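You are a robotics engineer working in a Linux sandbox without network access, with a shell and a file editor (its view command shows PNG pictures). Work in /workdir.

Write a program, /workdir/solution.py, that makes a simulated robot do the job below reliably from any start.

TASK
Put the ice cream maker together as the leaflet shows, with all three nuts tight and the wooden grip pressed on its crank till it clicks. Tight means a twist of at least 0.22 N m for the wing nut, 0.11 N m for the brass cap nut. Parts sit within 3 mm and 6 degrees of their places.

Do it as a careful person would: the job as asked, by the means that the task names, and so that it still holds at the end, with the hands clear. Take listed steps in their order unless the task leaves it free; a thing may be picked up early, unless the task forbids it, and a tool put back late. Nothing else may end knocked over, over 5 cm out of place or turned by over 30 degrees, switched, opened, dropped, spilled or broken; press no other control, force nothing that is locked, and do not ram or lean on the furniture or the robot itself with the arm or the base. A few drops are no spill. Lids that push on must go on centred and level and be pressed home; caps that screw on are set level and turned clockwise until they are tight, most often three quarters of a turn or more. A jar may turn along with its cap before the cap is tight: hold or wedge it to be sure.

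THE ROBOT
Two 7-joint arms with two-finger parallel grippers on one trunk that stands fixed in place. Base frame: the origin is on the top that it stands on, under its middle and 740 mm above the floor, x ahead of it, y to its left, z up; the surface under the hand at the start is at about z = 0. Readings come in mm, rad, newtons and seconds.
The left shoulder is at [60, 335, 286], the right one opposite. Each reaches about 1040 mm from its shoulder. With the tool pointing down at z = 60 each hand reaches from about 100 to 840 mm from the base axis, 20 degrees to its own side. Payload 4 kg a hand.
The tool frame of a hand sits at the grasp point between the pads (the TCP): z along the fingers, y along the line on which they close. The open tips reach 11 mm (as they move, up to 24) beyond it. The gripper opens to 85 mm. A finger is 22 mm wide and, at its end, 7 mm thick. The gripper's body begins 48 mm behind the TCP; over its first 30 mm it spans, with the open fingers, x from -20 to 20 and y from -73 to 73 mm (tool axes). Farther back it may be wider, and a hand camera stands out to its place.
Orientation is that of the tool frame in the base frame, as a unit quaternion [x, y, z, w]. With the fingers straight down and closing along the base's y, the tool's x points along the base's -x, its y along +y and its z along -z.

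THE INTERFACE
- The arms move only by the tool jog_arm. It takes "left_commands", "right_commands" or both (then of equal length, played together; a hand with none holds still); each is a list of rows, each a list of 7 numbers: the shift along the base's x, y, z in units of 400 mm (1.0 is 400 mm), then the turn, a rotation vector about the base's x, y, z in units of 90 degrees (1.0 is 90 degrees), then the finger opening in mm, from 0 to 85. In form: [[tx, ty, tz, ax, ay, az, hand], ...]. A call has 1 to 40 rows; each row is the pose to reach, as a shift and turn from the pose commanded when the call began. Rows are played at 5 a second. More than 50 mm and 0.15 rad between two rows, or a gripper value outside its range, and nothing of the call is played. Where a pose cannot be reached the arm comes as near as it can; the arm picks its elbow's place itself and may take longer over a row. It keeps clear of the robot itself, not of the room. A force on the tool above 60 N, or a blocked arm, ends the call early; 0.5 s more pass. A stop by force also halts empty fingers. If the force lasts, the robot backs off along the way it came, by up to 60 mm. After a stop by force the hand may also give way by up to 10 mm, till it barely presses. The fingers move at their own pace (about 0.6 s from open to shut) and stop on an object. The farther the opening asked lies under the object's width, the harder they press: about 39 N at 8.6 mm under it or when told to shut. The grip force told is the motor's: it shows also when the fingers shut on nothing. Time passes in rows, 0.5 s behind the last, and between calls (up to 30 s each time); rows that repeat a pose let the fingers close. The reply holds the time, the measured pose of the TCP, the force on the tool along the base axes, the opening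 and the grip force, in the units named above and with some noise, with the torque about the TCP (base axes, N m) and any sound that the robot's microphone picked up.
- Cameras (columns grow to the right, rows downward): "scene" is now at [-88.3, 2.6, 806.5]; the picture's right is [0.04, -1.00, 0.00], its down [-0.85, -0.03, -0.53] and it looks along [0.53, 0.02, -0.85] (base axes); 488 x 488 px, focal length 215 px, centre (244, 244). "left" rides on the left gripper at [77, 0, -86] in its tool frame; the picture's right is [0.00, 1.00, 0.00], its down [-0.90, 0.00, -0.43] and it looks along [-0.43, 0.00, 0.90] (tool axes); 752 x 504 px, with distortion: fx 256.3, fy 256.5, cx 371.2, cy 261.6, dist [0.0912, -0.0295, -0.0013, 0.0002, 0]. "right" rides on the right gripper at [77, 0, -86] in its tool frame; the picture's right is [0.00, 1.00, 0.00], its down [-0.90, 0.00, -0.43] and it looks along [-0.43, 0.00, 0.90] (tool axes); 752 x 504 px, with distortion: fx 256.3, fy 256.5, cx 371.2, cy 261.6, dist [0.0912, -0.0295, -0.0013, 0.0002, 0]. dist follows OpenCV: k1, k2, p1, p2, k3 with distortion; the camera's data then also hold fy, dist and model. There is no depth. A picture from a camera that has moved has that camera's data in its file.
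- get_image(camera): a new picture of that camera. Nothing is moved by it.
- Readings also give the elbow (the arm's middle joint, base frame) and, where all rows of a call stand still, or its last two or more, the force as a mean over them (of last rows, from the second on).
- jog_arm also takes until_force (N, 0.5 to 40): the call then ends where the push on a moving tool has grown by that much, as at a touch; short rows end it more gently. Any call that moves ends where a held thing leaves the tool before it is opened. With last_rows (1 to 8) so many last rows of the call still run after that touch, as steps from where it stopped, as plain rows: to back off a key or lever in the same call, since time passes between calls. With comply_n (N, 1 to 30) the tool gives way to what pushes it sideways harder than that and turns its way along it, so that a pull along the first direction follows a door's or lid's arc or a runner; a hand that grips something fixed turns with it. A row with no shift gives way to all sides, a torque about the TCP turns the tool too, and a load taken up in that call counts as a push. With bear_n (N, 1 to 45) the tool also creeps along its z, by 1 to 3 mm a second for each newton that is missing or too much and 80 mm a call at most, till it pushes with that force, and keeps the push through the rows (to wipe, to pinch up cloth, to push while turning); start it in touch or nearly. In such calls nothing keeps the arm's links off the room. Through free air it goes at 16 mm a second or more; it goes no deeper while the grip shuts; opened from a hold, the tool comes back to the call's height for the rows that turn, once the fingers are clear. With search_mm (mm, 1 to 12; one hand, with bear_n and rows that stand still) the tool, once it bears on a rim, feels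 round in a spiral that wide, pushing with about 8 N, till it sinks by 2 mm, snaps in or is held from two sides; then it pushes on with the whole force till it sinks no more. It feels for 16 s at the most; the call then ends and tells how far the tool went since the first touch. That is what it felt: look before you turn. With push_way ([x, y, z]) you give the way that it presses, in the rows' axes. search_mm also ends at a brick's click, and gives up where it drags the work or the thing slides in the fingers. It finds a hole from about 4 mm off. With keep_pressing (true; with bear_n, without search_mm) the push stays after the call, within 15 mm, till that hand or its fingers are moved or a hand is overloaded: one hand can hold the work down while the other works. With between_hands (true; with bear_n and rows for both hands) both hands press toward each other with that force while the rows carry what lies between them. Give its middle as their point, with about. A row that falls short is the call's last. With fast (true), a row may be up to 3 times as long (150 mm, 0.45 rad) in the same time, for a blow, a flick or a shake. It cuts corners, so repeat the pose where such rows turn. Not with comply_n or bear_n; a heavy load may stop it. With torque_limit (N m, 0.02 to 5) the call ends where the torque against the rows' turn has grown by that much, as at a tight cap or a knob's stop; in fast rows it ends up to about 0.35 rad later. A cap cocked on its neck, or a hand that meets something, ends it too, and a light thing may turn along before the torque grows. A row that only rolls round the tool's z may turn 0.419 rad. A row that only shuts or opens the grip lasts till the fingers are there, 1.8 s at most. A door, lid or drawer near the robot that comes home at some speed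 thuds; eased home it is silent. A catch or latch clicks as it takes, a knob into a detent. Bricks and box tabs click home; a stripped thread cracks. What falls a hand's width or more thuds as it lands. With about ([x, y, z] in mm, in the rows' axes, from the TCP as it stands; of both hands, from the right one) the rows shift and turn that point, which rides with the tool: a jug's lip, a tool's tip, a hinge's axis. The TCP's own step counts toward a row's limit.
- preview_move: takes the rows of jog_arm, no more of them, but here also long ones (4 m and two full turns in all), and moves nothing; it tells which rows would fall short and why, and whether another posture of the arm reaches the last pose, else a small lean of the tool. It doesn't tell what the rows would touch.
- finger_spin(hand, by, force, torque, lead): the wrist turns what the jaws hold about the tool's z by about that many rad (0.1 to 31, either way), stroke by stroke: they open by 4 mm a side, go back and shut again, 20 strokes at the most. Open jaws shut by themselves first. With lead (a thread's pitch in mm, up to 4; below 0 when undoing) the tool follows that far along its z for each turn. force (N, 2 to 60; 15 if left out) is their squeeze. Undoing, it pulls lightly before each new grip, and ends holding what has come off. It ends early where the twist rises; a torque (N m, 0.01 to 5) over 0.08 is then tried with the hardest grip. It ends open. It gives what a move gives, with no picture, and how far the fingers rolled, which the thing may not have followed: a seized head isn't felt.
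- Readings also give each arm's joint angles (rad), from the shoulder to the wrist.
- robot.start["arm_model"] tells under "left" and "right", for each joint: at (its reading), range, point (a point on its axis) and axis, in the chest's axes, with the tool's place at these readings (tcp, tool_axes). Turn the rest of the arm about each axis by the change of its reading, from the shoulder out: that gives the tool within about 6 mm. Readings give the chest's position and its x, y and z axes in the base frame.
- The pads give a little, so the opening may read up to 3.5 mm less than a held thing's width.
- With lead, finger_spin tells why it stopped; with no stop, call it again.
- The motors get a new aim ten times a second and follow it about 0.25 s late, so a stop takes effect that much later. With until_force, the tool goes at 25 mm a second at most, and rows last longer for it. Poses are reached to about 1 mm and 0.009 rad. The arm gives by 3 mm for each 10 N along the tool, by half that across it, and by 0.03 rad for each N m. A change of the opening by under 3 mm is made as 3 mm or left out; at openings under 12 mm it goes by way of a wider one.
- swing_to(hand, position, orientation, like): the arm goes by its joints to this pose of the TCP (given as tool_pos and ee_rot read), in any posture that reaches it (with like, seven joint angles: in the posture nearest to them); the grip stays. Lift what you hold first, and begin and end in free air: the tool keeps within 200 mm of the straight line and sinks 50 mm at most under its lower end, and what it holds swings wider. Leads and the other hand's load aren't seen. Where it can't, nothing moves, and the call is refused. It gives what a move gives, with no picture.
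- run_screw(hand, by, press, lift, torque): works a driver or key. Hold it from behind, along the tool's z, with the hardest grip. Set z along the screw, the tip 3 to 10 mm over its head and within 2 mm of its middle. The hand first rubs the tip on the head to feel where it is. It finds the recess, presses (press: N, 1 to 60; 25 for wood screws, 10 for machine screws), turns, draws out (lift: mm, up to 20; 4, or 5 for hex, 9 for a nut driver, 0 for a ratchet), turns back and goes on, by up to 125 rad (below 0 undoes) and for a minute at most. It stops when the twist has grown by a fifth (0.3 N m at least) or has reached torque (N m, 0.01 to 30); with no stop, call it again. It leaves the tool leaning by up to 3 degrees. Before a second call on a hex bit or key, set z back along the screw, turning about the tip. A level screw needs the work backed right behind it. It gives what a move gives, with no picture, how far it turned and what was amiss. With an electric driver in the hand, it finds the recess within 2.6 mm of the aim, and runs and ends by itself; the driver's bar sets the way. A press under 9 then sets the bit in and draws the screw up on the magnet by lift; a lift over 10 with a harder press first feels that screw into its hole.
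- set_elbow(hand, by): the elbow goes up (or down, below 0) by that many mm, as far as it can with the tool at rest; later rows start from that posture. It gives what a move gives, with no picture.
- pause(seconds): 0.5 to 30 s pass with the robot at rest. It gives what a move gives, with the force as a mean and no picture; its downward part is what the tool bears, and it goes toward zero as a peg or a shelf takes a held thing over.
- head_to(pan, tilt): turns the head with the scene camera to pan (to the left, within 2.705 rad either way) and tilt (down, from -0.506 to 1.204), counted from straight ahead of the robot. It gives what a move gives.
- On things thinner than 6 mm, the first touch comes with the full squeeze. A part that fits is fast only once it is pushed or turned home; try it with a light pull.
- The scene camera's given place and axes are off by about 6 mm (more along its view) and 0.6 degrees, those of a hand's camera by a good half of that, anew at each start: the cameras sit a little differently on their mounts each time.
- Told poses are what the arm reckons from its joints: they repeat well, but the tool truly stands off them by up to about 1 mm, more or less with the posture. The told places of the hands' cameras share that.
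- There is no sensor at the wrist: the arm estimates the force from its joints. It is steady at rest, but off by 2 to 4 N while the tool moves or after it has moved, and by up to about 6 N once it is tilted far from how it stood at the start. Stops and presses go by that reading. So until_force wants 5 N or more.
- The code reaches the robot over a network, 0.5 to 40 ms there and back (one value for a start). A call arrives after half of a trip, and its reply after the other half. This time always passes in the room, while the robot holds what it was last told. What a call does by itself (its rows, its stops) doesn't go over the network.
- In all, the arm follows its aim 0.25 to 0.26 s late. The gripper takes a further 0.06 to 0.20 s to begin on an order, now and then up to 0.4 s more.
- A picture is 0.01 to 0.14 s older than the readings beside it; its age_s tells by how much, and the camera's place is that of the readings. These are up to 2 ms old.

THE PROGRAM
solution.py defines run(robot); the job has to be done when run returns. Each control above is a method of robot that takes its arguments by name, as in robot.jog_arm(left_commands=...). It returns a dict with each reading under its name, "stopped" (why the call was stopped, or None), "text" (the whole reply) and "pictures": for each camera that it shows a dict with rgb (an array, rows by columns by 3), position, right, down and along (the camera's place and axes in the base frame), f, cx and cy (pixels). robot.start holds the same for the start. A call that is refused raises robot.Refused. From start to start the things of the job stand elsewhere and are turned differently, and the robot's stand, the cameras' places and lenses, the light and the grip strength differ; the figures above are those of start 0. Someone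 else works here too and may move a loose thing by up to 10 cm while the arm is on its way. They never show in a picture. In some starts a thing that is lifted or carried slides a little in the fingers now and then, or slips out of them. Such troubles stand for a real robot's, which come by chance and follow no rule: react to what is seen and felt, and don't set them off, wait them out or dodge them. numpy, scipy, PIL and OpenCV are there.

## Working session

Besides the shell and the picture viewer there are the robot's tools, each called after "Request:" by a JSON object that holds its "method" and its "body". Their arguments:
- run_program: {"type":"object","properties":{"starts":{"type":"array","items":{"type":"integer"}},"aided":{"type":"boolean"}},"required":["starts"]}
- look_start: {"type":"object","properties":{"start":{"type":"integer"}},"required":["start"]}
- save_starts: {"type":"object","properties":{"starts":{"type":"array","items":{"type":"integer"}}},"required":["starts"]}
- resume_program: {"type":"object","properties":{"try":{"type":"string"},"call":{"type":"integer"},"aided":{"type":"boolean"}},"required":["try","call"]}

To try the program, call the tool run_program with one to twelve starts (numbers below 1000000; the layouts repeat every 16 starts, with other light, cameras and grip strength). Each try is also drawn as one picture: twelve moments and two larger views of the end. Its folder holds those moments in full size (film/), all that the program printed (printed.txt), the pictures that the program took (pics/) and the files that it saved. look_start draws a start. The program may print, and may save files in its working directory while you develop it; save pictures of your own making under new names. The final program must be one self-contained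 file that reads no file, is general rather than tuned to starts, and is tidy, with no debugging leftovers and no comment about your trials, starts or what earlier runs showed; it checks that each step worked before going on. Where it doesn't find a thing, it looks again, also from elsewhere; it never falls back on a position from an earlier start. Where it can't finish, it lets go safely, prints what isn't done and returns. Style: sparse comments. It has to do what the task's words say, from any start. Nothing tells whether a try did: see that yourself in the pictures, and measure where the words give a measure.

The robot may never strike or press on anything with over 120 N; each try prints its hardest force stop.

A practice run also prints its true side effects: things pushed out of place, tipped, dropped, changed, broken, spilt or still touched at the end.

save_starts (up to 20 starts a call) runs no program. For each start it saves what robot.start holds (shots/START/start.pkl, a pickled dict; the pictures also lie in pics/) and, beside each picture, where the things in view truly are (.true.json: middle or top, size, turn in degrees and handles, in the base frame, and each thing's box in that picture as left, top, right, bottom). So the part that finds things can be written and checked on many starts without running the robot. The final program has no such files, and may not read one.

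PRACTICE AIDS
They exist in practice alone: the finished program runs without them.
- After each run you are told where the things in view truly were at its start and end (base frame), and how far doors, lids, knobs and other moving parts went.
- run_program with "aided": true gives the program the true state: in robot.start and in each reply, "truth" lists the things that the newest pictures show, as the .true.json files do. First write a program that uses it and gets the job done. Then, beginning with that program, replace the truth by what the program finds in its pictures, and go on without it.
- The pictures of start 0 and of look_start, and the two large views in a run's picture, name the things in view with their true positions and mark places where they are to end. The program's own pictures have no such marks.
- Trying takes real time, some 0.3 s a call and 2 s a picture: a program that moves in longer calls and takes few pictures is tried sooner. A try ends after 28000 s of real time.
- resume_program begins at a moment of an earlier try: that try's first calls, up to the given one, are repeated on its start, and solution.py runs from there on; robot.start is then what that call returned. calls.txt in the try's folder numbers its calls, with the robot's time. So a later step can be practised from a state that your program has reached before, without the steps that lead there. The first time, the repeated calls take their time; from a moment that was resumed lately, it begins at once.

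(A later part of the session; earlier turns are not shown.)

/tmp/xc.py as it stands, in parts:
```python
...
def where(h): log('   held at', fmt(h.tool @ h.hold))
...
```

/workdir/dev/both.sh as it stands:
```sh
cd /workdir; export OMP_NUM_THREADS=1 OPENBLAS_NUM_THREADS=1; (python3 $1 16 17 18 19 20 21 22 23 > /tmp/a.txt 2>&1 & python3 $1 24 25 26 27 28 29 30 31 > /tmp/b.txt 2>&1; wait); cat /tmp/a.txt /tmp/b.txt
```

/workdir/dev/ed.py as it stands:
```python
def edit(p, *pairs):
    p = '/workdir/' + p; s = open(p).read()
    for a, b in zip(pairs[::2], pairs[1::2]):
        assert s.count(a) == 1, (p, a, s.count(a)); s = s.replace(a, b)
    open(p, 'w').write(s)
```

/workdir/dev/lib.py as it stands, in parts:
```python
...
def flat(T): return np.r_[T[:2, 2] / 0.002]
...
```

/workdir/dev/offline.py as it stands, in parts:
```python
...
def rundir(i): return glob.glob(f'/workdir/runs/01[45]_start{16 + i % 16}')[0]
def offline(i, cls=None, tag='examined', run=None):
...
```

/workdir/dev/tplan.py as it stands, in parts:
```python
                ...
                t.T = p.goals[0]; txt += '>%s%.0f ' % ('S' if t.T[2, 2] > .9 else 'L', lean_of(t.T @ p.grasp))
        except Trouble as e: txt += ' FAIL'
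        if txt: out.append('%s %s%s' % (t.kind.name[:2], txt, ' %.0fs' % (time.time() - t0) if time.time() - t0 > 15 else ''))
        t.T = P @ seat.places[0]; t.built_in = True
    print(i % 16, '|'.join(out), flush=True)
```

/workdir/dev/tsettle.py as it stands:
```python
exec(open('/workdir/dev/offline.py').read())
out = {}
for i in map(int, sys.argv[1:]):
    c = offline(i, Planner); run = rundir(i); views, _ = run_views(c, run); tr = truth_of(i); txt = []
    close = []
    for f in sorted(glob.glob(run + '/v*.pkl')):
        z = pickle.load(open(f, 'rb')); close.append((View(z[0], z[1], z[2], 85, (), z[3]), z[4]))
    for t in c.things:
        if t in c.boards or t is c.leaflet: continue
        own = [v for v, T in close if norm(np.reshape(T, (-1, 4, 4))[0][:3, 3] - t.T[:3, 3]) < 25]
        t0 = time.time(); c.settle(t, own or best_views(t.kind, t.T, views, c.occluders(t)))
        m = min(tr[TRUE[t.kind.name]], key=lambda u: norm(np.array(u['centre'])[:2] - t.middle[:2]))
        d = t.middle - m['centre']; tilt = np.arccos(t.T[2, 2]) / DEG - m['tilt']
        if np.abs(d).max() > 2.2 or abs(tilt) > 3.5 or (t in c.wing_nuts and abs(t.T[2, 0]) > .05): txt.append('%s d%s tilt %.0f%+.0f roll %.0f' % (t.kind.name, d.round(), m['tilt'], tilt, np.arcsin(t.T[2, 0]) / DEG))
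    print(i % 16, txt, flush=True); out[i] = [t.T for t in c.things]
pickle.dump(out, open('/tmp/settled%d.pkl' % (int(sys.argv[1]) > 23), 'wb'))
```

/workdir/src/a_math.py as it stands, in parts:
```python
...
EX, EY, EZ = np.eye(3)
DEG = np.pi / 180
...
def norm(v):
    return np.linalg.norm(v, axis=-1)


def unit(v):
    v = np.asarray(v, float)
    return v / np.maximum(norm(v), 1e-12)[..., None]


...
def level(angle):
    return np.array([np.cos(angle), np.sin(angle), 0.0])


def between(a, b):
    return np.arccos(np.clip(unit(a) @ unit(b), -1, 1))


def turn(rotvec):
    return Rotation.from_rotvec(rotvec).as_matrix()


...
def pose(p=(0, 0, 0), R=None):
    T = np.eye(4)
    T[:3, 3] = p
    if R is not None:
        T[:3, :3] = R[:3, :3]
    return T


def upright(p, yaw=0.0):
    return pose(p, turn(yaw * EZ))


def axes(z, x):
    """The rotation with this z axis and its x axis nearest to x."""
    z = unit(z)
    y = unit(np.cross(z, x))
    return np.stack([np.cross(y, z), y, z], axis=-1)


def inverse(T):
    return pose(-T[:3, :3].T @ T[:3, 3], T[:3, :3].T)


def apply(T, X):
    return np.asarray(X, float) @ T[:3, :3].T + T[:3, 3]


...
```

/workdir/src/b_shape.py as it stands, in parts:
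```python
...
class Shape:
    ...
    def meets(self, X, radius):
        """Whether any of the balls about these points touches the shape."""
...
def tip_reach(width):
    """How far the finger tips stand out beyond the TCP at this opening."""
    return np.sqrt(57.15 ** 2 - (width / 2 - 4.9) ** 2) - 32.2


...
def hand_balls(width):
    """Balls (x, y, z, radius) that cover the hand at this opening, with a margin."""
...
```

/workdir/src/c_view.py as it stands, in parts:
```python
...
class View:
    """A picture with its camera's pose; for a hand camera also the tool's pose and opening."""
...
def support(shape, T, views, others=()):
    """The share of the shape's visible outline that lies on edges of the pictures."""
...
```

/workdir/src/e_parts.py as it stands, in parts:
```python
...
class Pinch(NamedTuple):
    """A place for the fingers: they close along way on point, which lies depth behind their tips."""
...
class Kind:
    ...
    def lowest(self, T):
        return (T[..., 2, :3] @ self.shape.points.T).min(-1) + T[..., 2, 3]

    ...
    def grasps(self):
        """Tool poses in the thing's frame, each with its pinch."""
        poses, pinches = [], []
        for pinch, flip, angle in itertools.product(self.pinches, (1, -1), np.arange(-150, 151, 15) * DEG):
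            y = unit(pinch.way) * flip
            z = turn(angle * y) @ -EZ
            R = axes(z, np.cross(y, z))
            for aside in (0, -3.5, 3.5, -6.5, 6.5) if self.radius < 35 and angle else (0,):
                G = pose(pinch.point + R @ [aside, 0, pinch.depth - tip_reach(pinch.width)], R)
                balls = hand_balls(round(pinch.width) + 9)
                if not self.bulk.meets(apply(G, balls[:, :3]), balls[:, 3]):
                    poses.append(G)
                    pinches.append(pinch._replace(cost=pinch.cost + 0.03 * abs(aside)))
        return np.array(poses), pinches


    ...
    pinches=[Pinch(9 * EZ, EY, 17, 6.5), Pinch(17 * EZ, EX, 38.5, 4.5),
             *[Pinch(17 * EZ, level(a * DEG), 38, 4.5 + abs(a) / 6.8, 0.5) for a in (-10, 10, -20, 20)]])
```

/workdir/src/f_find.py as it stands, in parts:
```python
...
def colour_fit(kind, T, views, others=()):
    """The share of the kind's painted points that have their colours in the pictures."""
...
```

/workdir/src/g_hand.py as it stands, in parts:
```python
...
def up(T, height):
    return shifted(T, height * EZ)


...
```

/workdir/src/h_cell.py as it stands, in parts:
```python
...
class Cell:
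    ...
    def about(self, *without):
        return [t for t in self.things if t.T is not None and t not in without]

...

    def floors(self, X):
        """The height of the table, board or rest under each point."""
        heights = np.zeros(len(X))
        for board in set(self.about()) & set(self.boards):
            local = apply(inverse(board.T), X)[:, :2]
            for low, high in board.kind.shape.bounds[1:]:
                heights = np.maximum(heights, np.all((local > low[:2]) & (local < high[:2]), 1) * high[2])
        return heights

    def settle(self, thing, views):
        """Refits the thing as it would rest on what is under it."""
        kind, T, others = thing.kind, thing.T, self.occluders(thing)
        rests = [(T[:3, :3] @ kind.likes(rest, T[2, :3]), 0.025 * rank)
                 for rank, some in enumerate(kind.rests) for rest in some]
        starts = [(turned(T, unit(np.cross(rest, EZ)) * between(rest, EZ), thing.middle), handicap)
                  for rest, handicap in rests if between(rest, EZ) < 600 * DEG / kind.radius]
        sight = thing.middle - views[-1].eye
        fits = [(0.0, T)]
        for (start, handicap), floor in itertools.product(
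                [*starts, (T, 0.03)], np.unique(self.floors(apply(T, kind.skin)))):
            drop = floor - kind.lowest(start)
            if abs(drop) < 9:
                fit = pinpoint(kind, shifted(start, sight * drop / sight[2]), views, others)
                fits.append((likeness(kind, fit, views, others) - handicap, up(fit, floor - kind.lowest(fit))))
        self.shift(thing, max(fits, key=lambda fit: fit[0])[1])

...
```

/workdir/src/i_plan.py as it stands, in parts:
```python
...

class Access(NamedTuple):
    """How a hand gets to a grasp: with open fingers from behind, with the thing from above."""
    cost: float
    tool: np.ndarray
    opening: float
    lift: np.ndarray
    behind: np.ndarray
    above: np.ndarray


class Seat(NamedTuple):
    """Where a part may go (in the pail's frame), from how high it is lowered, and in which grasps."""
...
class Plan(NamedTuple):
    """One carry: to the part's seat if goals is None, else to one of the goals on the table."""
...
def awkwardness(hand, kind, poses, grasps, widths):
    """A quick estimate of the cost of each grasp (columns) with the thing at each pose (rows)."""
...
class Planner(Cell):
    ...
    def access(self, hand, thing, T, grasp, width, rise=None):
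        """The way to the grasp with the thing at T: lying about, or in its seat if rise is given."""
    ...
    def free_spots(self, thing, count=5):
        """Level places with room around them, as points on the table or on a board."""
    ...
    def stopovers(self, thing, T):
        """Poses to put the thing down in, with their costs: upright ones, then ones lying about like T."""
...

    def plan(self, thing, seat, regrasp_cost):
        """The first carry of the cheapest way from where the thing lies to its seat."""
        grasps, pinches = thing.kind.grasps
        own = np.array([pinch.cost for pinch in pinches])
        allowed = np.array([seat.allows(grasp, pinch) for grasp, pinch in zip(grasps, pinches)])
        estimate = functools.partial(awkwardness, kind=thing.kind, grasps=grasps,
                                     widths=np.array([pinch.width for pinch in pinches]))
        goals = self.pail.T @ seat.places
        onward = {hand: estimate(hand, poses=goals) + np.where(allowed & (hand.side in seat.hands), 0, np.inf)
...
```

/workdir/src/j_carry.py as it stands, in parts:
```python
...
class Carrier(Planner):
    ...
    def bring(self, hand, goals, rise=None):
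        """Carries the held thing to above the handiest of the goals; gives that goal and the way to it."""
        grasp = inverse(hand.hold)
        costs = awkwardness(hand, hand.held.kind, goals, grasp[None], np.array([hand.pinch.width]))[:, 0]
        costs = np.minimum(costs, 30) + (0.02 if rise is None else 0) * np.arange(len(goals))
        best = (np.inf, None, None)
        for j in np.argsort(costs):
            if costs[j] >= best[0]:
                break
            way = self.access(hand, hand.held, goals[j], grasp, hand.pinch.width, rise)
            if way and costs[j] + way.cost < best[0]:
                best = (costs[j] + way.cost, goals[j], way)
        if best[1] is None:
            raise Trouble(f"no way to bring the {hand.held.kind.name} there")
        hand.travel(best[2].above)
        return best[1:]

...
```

View /tmp/m.png

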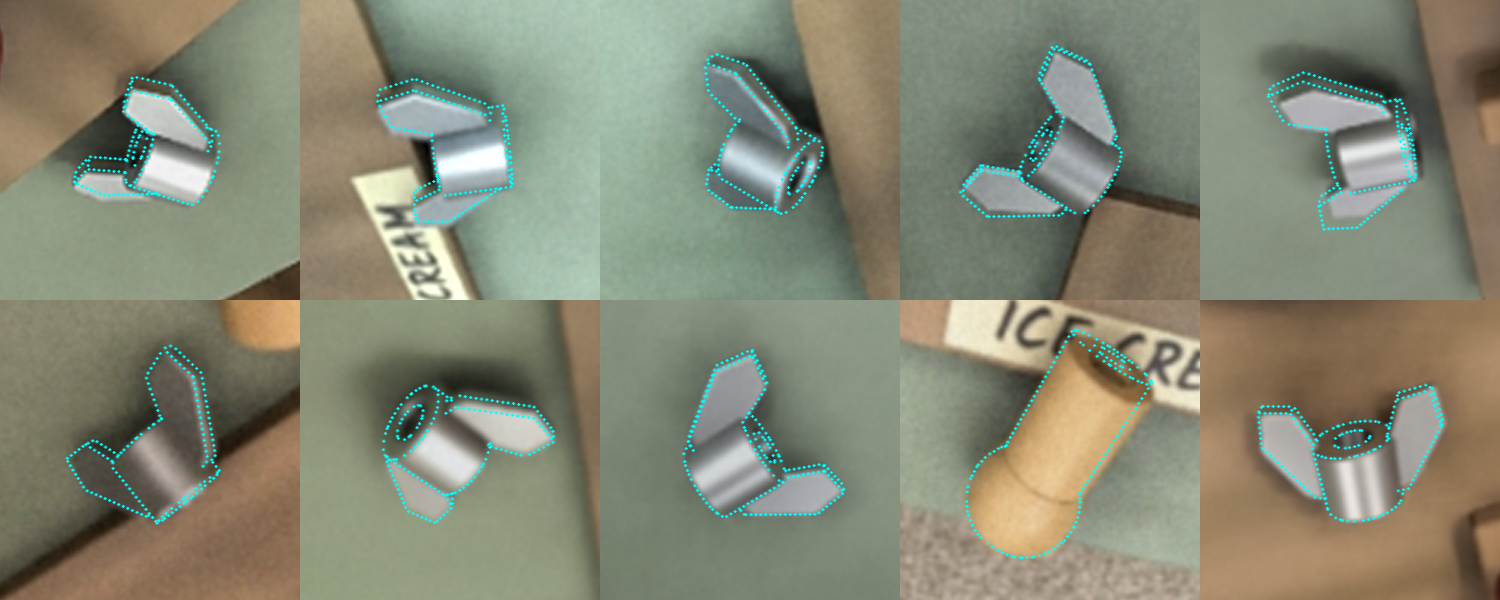

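```bash
cd /workdir; python3 - <<'E'
exec(open('dev/ed.py').read())
edit('src/e_parts.py',
'''        for pinch, flip, angle in itertools.product(self.pinches, (1, -1), np.arange(-150, 151, 15) * DEG):
            y = unit(pinch.way) * flip
            z = turn(angle * y) @ -EZ
            R = axes(z, np.cross(y, z))
            for aside in (0, -3.5, 3.5, -6.5, 6.5) if self.radius < 35 and angle else (0,):
                G = pose(pinch.point + R @ [aside, 0, pinch.depth - tip_reach(pinch.width)], R)
                balls = hand_balls(round(pinch.width) + 9)
                if not self.bulk.meets(apply(G, balls[:, :3]), balls[:, 3]):
                    poses.append(G)
                    pinches.append(pinch._replace(cost=pinch.cost + 0.03 * abs(aside)))
''', '''        rests = np.array([rest * [k, k, 1] for rest in sum(self.rests, []) for k in (1, -1)])
        for pinch, flip in itertools.product(self.pinches, (1, -1)):
            y = unit(pinch.way) * flip
            ways = turn(np.outer(np.arange(24) * 15 * DEG, y)) @ (EY if y[2] else EZ)
            ways = np.r_[ways, rests[np.abs(rests @ y) < 0.01]]
            balls = np.r_[hand_balls(round(pinch.width) + 9), hand_balls(round(pinch.width) + 2)]
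            for z in -unit(np.unique(ways.round(3), axis=0)):
                R = axes(z, np.cross(y, z))
                for aside in (0, -3.5, 3.5, -6.5, 6.5) if self.radius < 35 and z[2] > -0.99 else (0,):
                    G = pose(pinch.point + R @ [aside, 0, pinch.depth - tip_reach(pinch.width)], R)
                    if not self.bulk.meets(apply(G, balls[:, :3]), balls[:, 3]):
                        poses.append(G)
                        pinches.append(pinch._replace(cost=pinch.cost + 0.03 * abs(aside)))
''',
'''             *[Pinch(17 * EZ, level(a * DEG), 38, 4.5 + abs(a) / 6.8, 0.5) for a in (-10, 10, -20, 20)]])''',
'''             *[Pinch(17 * EZ, level(a * DEG), 38, 4.5 + abs(a) / 6.8, 2.0) for a in (-10, 10, -20, 20)],
             *[Pinch(np.array([0, y, 7.5]), EZ, 15, 2.7, 1.0) for y in (-5.5, 5.5)]])''')
edit('src/e_parts.py', "            balls = np.r_[hand_balls(round(pinch.width) + 9), hand_balls(round(pinch.width) + 2)]\n", "            balls = np.r_[hand_balls(round(pinch.width) + 9), hand_balls(round(pinch.width) + 3)]\n")
E
cat > /tmp/t.py <<'E'
exec(open('/workdir/dev/offline.py').read())
for k in (can_kind, dasher_kind, lid_kind, frame_kind, crank_kind, cap_kind, grip_kind, wing_kind):
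    t0 = time.time(); G, P = k.grasps; print(k.name, len(G), '%.1fs' % (time.time() - t0), end='; ')
print({w: sum(p.width == w for p in P) for w in (15, 17, 38, 38.5)})
c = offline(26, Planner); t = c.grip; own = []
for f in sorted(glob.glob(rundir(26) + '/v*grip.pkl')):
    z = pickle.load(open(f, 'rb')); own.append(View(z[0], z[1], z[2], 85, (), z[3]))
print(len(own), t.T[2, :3], t.kind.lowest(t.T), c.floors(apply(t.T, t.kind.skin)).max())
L = likeness
def likeness(kind, T, views, others=()):
    print(T[2, 2].round(2), kind.lowest(T).round(1), [round(support(kind.shape, T, [v], others), 2) for v in views], round(colour_fit(kind, T, views, others), 2)); return L(kind, T, views, others)
likeness(t.kind, t.T, own); c.settle(t, own)
E
python3 /tmp/t.py; ONLY=wing sh dev/both.sh dev/tplan.py
```

```text
can 0 0.3s; dasher 782 0.6s; lid 148 0.2s; frame 160 0.1s; crank 62 0.0s; cap nut 2784 0.3s; grip 4488 0.7s; wing nut 1540 0.3s; {15: 128, 17: 232, 38: 928, 38.5: 252}
2 [ 0.01  0.99 -0.15] 2.2467709358950927 8.0
-0.15 2.2 [0.85, 0.82] 0.95
0.09 0.0 [0.89, 0.82] 0.9
0.09 8.0 [0.86, 0.76] 0.92
-0.16 0.1 [0.88, 0.79] 0.94
-0.16 8.0 [0.81, 0.82] 0.95
-0.15 0.1 [0.88, 0.81] 0.94
-0.15 8.0 [0.8, 0.81] 0.96
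0 wi r20/0(11)>L30 r30/0(6)>S60 r0/0(0)|wi r0/0(10)>L0 r30/0(6)>S60 r0/0(0)
1 wi r45/0(5)>S45 r0/0(0)|wi r30/0(6)>S60 r0/0(0)
2 wi l30/0(6)>S60 r0/0(0)|wi l30/0(7)>S60 r0/0(0)
3 wi r0/0(10)>L0 r30/0(6)>S60 r0/0(0)|wi l0/0(9)>L37 r45/0(6)>S45 r0/0(0)
4 wi l45/0(6)>S45 r0/0(0)|wi r45/0(6)>S45 r0/0(1)
5 wi r15/0(9)>L15 r0/0(10)>L0 r0/0(11)>L0 r0/0(12)>L0 r0/0(13)>L0 |wi r47/1(6)>S45 r0/0(0)
6 wi l5/0(10)>L15 l0/0(10)>L0 l0/0(11)>L0 l0/0(12)>L0 l0/0(13)>L0 |wi r20/0(14)>L10 r30/0(7)>S60 r0/0(0)
7 wi l10/0(10)>L0 r45/0(6)>S45 r0/0(0)|wi r30/0(6)>S60 r0/0(0)
8 wi l44/2(5)>S45 r0/0(0)|wi r15/0(9)>L15 r45/0(6)>S45 r0/0(0)
9 wi r30/0(7)>S60 r0/0(0)|wi r45/0(6)>S45 r0/0(0)
10 wi r10/0(10)>L0 r30/0(6)>S60 r0/0(0)|wi r30/0(6)>S60 l0/0(0)
11 wi r15/0(15)>L15 r45/0(7)>S45 r0/0(0)|wi r60/0(8)>S30 r0/0(0)
12 wi r45/0(5)>S45 r0/0(0)|wi l45/0(6)>S45 r0/0(0)
13 wi r45/0(5)>S45 r0/0(0)|wi  FAIL
14 wi r45/0(6)>S45 r0/0(0)|wi r15/0(10)>L15 r30/0(7)>S60 r0/0(0)
15 wi r10/0(10)>L0 r0/0(10)>L0 r0/0(11)>L0 r0/0(12)>L0 r0/0(13)>L0 |wi l60/0(8)>S30 r0/0(0)
```

```bash
cd /workdir; python3 - <<'E'
exec(open('dev/ed.py').read())
edit('src/e_parts.py', 'hand_balls(round(pinch.width) + 3)]', 'hand_balls(round(pinch.width) + 5)]')
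edit('src/h_cell.py', 'def floors(self, X):', 'def floors(self, X, inset=0.0):',
"                heights = np.maximum(heights, np.all((local > low[:2]) & (local < high[:2]), 1) * high[2])\n",
"                over = np.all((local > low[:2] + inset) & (local < high[:2] - inset), 1)\n                heights = np.maximum(heights, over * high[2])\n",
'''                fits.append((likeness(kind, fit, views, others) - handicap, up(fit, floor - kind.lowest(fit))))
''', '''                fit = up(fit, floor - kind.lowest(fit))
                X = apply(fit, kind.skin)
                sunk = np.max(self.floors(X, 4) - X[:, 2]) > 2.5
                fits.append((likeness(kind, fit, views, others) - handicap - 0.15 * sunk, fit))
''')
E
sh dev/both.sh dev/tsettle.py | grep -v '\[\]' | cut -c1-150
cat > /tmp/t.py <<'E'
exec(open('/workdir/dev/offline.py').read())
S = {**pickle.load(open('/tmp/settled0.pkl', 'rb')), **pickle.load(open('/tmp/settled1.pkl', 'rb'))}
def lean_of(G): return between(G[:3, 2], -EZ) / DEG
def around(z, x=0, y=0, n=24, a0=0): return np.array([upright([x, y, z], a0 + a) for a in np.arange(n) * 2 * np.pi / n])
c = offline(21, Planner)
for t, T in zip(c.things, S[21]): t.T = T
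for t in (c.can, c.dasher, c.lid, c.frame): t.T = None
t = c.wing_nuts[0]; seat = Seat(around(200, 110), 35, lambda G, p: lean_of(G) < 1 and p.width < 20)
p = c.plan(t, seat, 3); t.T = p.goals[0]; print(fmt if 0 else t.middle, t.T[2, :3], t.kind.lowest(t.T), c.free_spots(t))
A = c.access
def acc(hand, thing, T, grasp, width, rise=None):
    r = A(hand, thing, T, grasp, width, rise); log.append('%s%s%.0f:%s' % (hand.side[0], 'P' if T is t.T else 'S' if T[2, 2] > .9 else 'L', lean_of(T @ grasp), r and round(r.cost, 1))); return r
log = []; c.access = acc; p = c.plan(t, seat, 3.5); print(len(log), ' '.join(log[:70]))
c = offline(29, Planner)
for t, T in zip(c.things, S[29]): t.T = T
t = c.wing_nuts[1]; print([(u.kind.name, (u.middle - t.middle).round()) for u in c.about(t) if norm(u.middle - t.middle) < 90], [apply(inverse(b.T), apply(t.T, [[-19, 0, 17], [19, 0, 17], [0, 0, 0]])).round() for b in c.boards])
E
python3 /tmp/t.py
```

```text
0 ['frame d[ 2. -1.  0.] tilt 0+0 roll -0', 'wing nut d[-1.  0.  0.] tilt 90-2 roll -6', 'wing nut d[3. 0. 1.] tilt 90-0 roll 0']
3 ['wing nut d[0. 0. 0.] tilt 85+2 roll -3']
5 ['frame d[ 1.  0. -3.] tilt 8-2 roll 6']
6 ['frame d[-1.  2.  0.] tilt 0+0 roll -0', 'cap nut d[0. 3. 0.] tilt 0+0 roll -0', 'wing nut d[1. 0. 1.] tilt 90+0 roll 10']
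9 ['dasher d[-1.  2. -0.] tilt 99+3 roll -43']
11 ['wing nut d[-0. -1.  1.] tilt 90+0 roll -20']
13 ['crank d[-4. -4.  0.] tilt 0+0 roll 0']
15 ['wing nut d[ 0. -1.  1.] tilt 90-0 roll -10', 'wing nut d[-1.  0.  1.] tilt 90+0 roll -10']
[245.   210.    16.55] [0. 1. 0.] 8.0 [(array([ 680., -360.,    0.]), np.float64(0.9357097296989788)), (array([245., 210.,   8.]), np.float64(0.9775463315492173)), (array([ 590., -330.,    0.]), np.float64(1.4171581132369953)), (array([ 560., -195.,    8.]), np.float64(1.4744010965383882)), (array([335., 180.,   8.]), np.float64(1.5733369059054134))]
10 rP45:None rP45:None lP45:None lP45:None rP30:None rP60:None lP30:None lP60:None rP0:0.0 rL0:0.0
[('grip', array([19., 59.,  3.]))] [array([[-408.,  -91.,    6.],
       [-413.,  -53.,    6.],
       [-424.,  -74.,   16.]]), array([[140., -75.,   6.],
       [133., -38.,   6.],
       [123., -59.,  16.]])]
```

```bash
cd /workdir; python3 - <<'E'
exec(open('dev/ed.py').read())
s = open('src/i_plan.py').read()
s = s[:s.index('    def plan(')] + '''    def plan(self, thing, seat, regrasp_cost, aside=False):
        """The first carry of the cheapest way from where the thing lies to its seat.

        With aside it is one that ends on the table.
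        """
        grasps, pinches = thing.kind.grasps
        own, widths = np.array([(pinch.cost, pinch.width) for pinch in pinches]).T
        allowed = np.array([seat.allows(grasp, pinch) for grasp, pinch in zip(grasps, pinches)])

        def estimate(poses):
            return np.array([awkwardness(hand, thing.kind, poses, grasps, widths) for hand in self.hands])

        # By hand, goal and grasp: the cost from setting the thing down there on, and from taking it up there on.
        goals, seats = self.pail.T @ seat.places, len(seat.places)
        onward = estimate(goals) + np.where([[allowed & (hand.side in seat.hands)] for hand in self.hands], 0, np.inf)
        again = np.zeros_like(onward)
        for poses, costs in self.stopovers(thing, thing.T):
            there = estimate(poses)
            taken = there + own + onward.min(1, keepdims=True)
            rest = taken.min((0, 2)) + 0.5 * costs + regrasp_cost
            onward, again = np.hstack([onward, there + rest[:, None]]), np.hstack([again, taken])
            goals = np.r_[goals, poses]
        onward[:, :seats * aside] = np.inf

        def ranked(costs, count):
            order = np.argsort(costs, None)[:count]
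            return zip(*np.unravel_index(order[np.isfinite(costs.flat[order])], costs.shape))

        @functools.cache
        def retaking(j):
            """What taking it up again at this goal costs beyond the estimate."""
            for h, k in ranked(again[:, j], 8):
                way = self.access(self.hands[h], thing, goals[j], grasps[k], widths[k])
                if way:
                    return way.cost + again[h, j, k] - again[:, j].min()
            return np.inf

        first = estimate(thing.T[None])[:, 0] + own
        best = Plan(np.inf, None, None, None, None)
        for h, k in ranked(first + onward.min(1), 500):
            if first[h, k] + onward[h, :, k].min() + 0.6 > best.cost:
                break
            hand = self.hands[h]
            pick = self.access(hand, thing, thing.T, grasps[k], widths[k])
            order = [j for j, in ranked(onward[h, :, k], 40)] if pick else []
            for j in order:
                cost = first[h, k] + pick.cost + onward[h, j, k]
                if cost + 0.3 > best.cost:
                    break
                put = self.access(hand, thing, goals[j], grasps[k], widths[k], seat.rise if j < seats else None)
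                cost += np.inf if put is None else put.cost + (0 if j < seats else retaking(j))
                if cost < best.cost:
                    spots = None if j < seats else goals[[j, *[i for i in order if i >= seats]]]
                    best = Plan(cost, hand, grasps[k], pinches[k], spots)
        if best.hand is None:
            raise Blocked(f"no way to take hold of the {thing.kind.name}")
        return best
'''
s = s.replace('''class Access(NamedTuple):''', '''class Blocked(Trouble):
    """The fingers cannot get at a part."""


class Access(NamedTuple):''')
open('src/i_plan.py', 'w').write(s)
edit('src/j_carry.py', "(0.02 if rise is None else 0) * np.arange(len(goals))", "(rise is None) * np.arange(len(goals)) ** 0.2")
edit('dev/tplan.py', "        except Trouble as e: txt += ' FAIL'\n", '''        except Trouble as e:
            txt += ' FAIL'; G = c.grip.T; c.grip.T = None
            try: txt += ' nogrip %.0f' % c.plan(t, seat, 3).cost
            except Trouble: pass
            c.grip.T = G
''')
E
time sh dev/both.sh dev/tplan.py | sed -e 's/|li r0.0(1)//; s/|cr r0.0(1)//; s/|ca r0.0(0)//; s/ r0.0(0)//g'
```

```text
Traceback (most recent call last):
  File "/workdir/dev/tplan.py", line 25, in <module>
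    p = c.plan(t, seat, 3 + n / 2); A = t.T @ p.grasp
  File "/workdir/src/i_plan.py", line 131, in plan
    own, widths = np.array([(pinch.cost, pinch.width) for pinch in pinches]).T
    ^^^^^^^^^^^
ValueError: not enough values to unpack (expected 2, got 0)
Traceback (most recent call last):
  File "/workdir/dev/tplan.py", line 25, in <module>
    p = c.plan(t, seat, 3 + n / 2); A = t.T @ p.grasp
  File "/workdir/src/i_plan.py", line 131, in plan
    own, widths = np.array([(pinch.cost, pinch.width) for pinch in pinches]).T
    ^^^^^^^^^^^
ValueError: not enough values to unpack (expected 2, got 0)
real	0m0.697s
user	0m1.242s
sys	0m0.084s
```

```bash
cd /workdir; python3 - <<'E'
exec(open('dev/ed.py').read())
edit('src/e_parts.py', "            balls = np.r_[hand_balls(round(pinch.width) + 9), hand_balls(round(pinch.width) + 5)]\n",
"            balls = np.concatenate([hand_balls(round(pinch.width) + play) for play in ((3, 9) if small else (9,))])\n",
"if self.radius < 35 and z[2] > -0.99", "if small and z[2] > -0.99",
"        poses, pinches = [], []\n", "        poses, pinches, small = [], [], self.radius < 35\n")
E
time sh dev/both.sh dev/tplan.py | sed -e 's/|li r0.0(1)//; s/|cr r0.0(1)//; s/|ca r0.0(0)//; s/ r0.0(0)//g'
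```

```text
0 ca|da l34/15(4)|fr r6/0(0)|wi r24/2(10)>L30 r30/0(6)>S60|wi r0/0(10)>L0 r30/0(6)>S60|gr l13/1(6)>S72
1 ca|da l30/0(5)|li r8/0(1)|fr r6/0(1)|wi r45/0(6)>S45|wi r30/0(6)>S60|gr l29/0(5)>S45
2 ca r8/1(0)|da l63/3(4)|fr r6/0(0)|wi l30/0(7)>S60|wi l30/0(7)>S60|gr r1/1(9)>L1 r40/1(6)>S45
3 ca r8/0(0)|da r45/0(3)|li r8/0(1)|fr|wi r5/3(10)>L0 r30/0(6)>S60|wi l0/0(10)>L37 r45/0(6)>S45|gr r25/2(5)>S60
4 ca|da l64/5(4)|li r8/0(1)|fr r5/1(0)|wi l45/0(6)>S45|wi r45/0(6)>S45 r0/0(1)|gr l40/1(5)>S45
5 ca|da l49/1(4)|fr r21/0(1)|wi r15/0(9)>L15 r45/0(6)>S45|wi r47/1(6)>S45|gr l40/1(6)>S45
6 ca|da r30/30(14)>L30 l45/0(2)|fr r6/0(0)|wi l5/0(11)>L15 l30/0(6)>S60|wi r30/0(10)>L30 l45/0(6)>S45|gr r40/2(5)>S45
7 ca|da l31/1(8)>L30 l45/0(2)|fr r6/0(0)|wi l0/0(10)>L0 r45/0(6)>S45|wi r30/0(6)>S60|gr l25/0(5)>S60
8 ca r1/0(0)|da r6/6(7)>L15 l45/0(2)|fr r15/0(0)|wi l44/2(6)>S45|wi r15/0(10)>L15 r45/0(6)>S45|gr r13/3(9)>L13 r40/3(6)>S45
9 ca r1/1(0)|da r29/29(16)>L33 l45/0(2)|fr r6/0(0)|wi r30/0(7)>S60|wi r45/0(6)>S45|gr r26/1(5)>S45
10 ca l7/2(0)|da r45/0(3)|li r8/0(1)|fr r6/0(0)|wi r0/0(9)>L0 r30/0(6)>S60|wi r30/0(6)>S60 l0/0(0)|gr r6/1(8)>L20 l40/1(5)>S45
11 ca l6/0(0)|da l45/0(2)|li r8/0(1)|fr r9/7(0)|wi r15/0(15)>L15 r45/0(7)>S45|wi r60/0(8)>S30|gr r1/1(8)>L1 r40/1(5)>S45
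12 ca|da l41/18(5)|fr|wi r45/0(5)>S45|wi l45/0(6)>S45|gr r13/1(6)>S72
13 ca|da l51/4(2)|fr r6/0(0)|wi r45/0(5)>S45|wi  FAIL nogrip 9|ca r15/0(4)>S15|gr l40/2(5)>S45
14 ca|da l45/35(6)|fr r6/0(1)|wi r45/0(6)>S45|wi r15/0(10)>L15 l45/0(6)>S45|gr l25/1(6)>S60
15 ca l8/1(0)|da r41/30(14)|fr r15/0(0)|wi r10/0(10)>L0 r45/0(6)>S45|wi l60/0(8)>S30|gr r25/3(5)>S60
real	0m59.739s
user	1m55.613s
sys	0m1.912s
```

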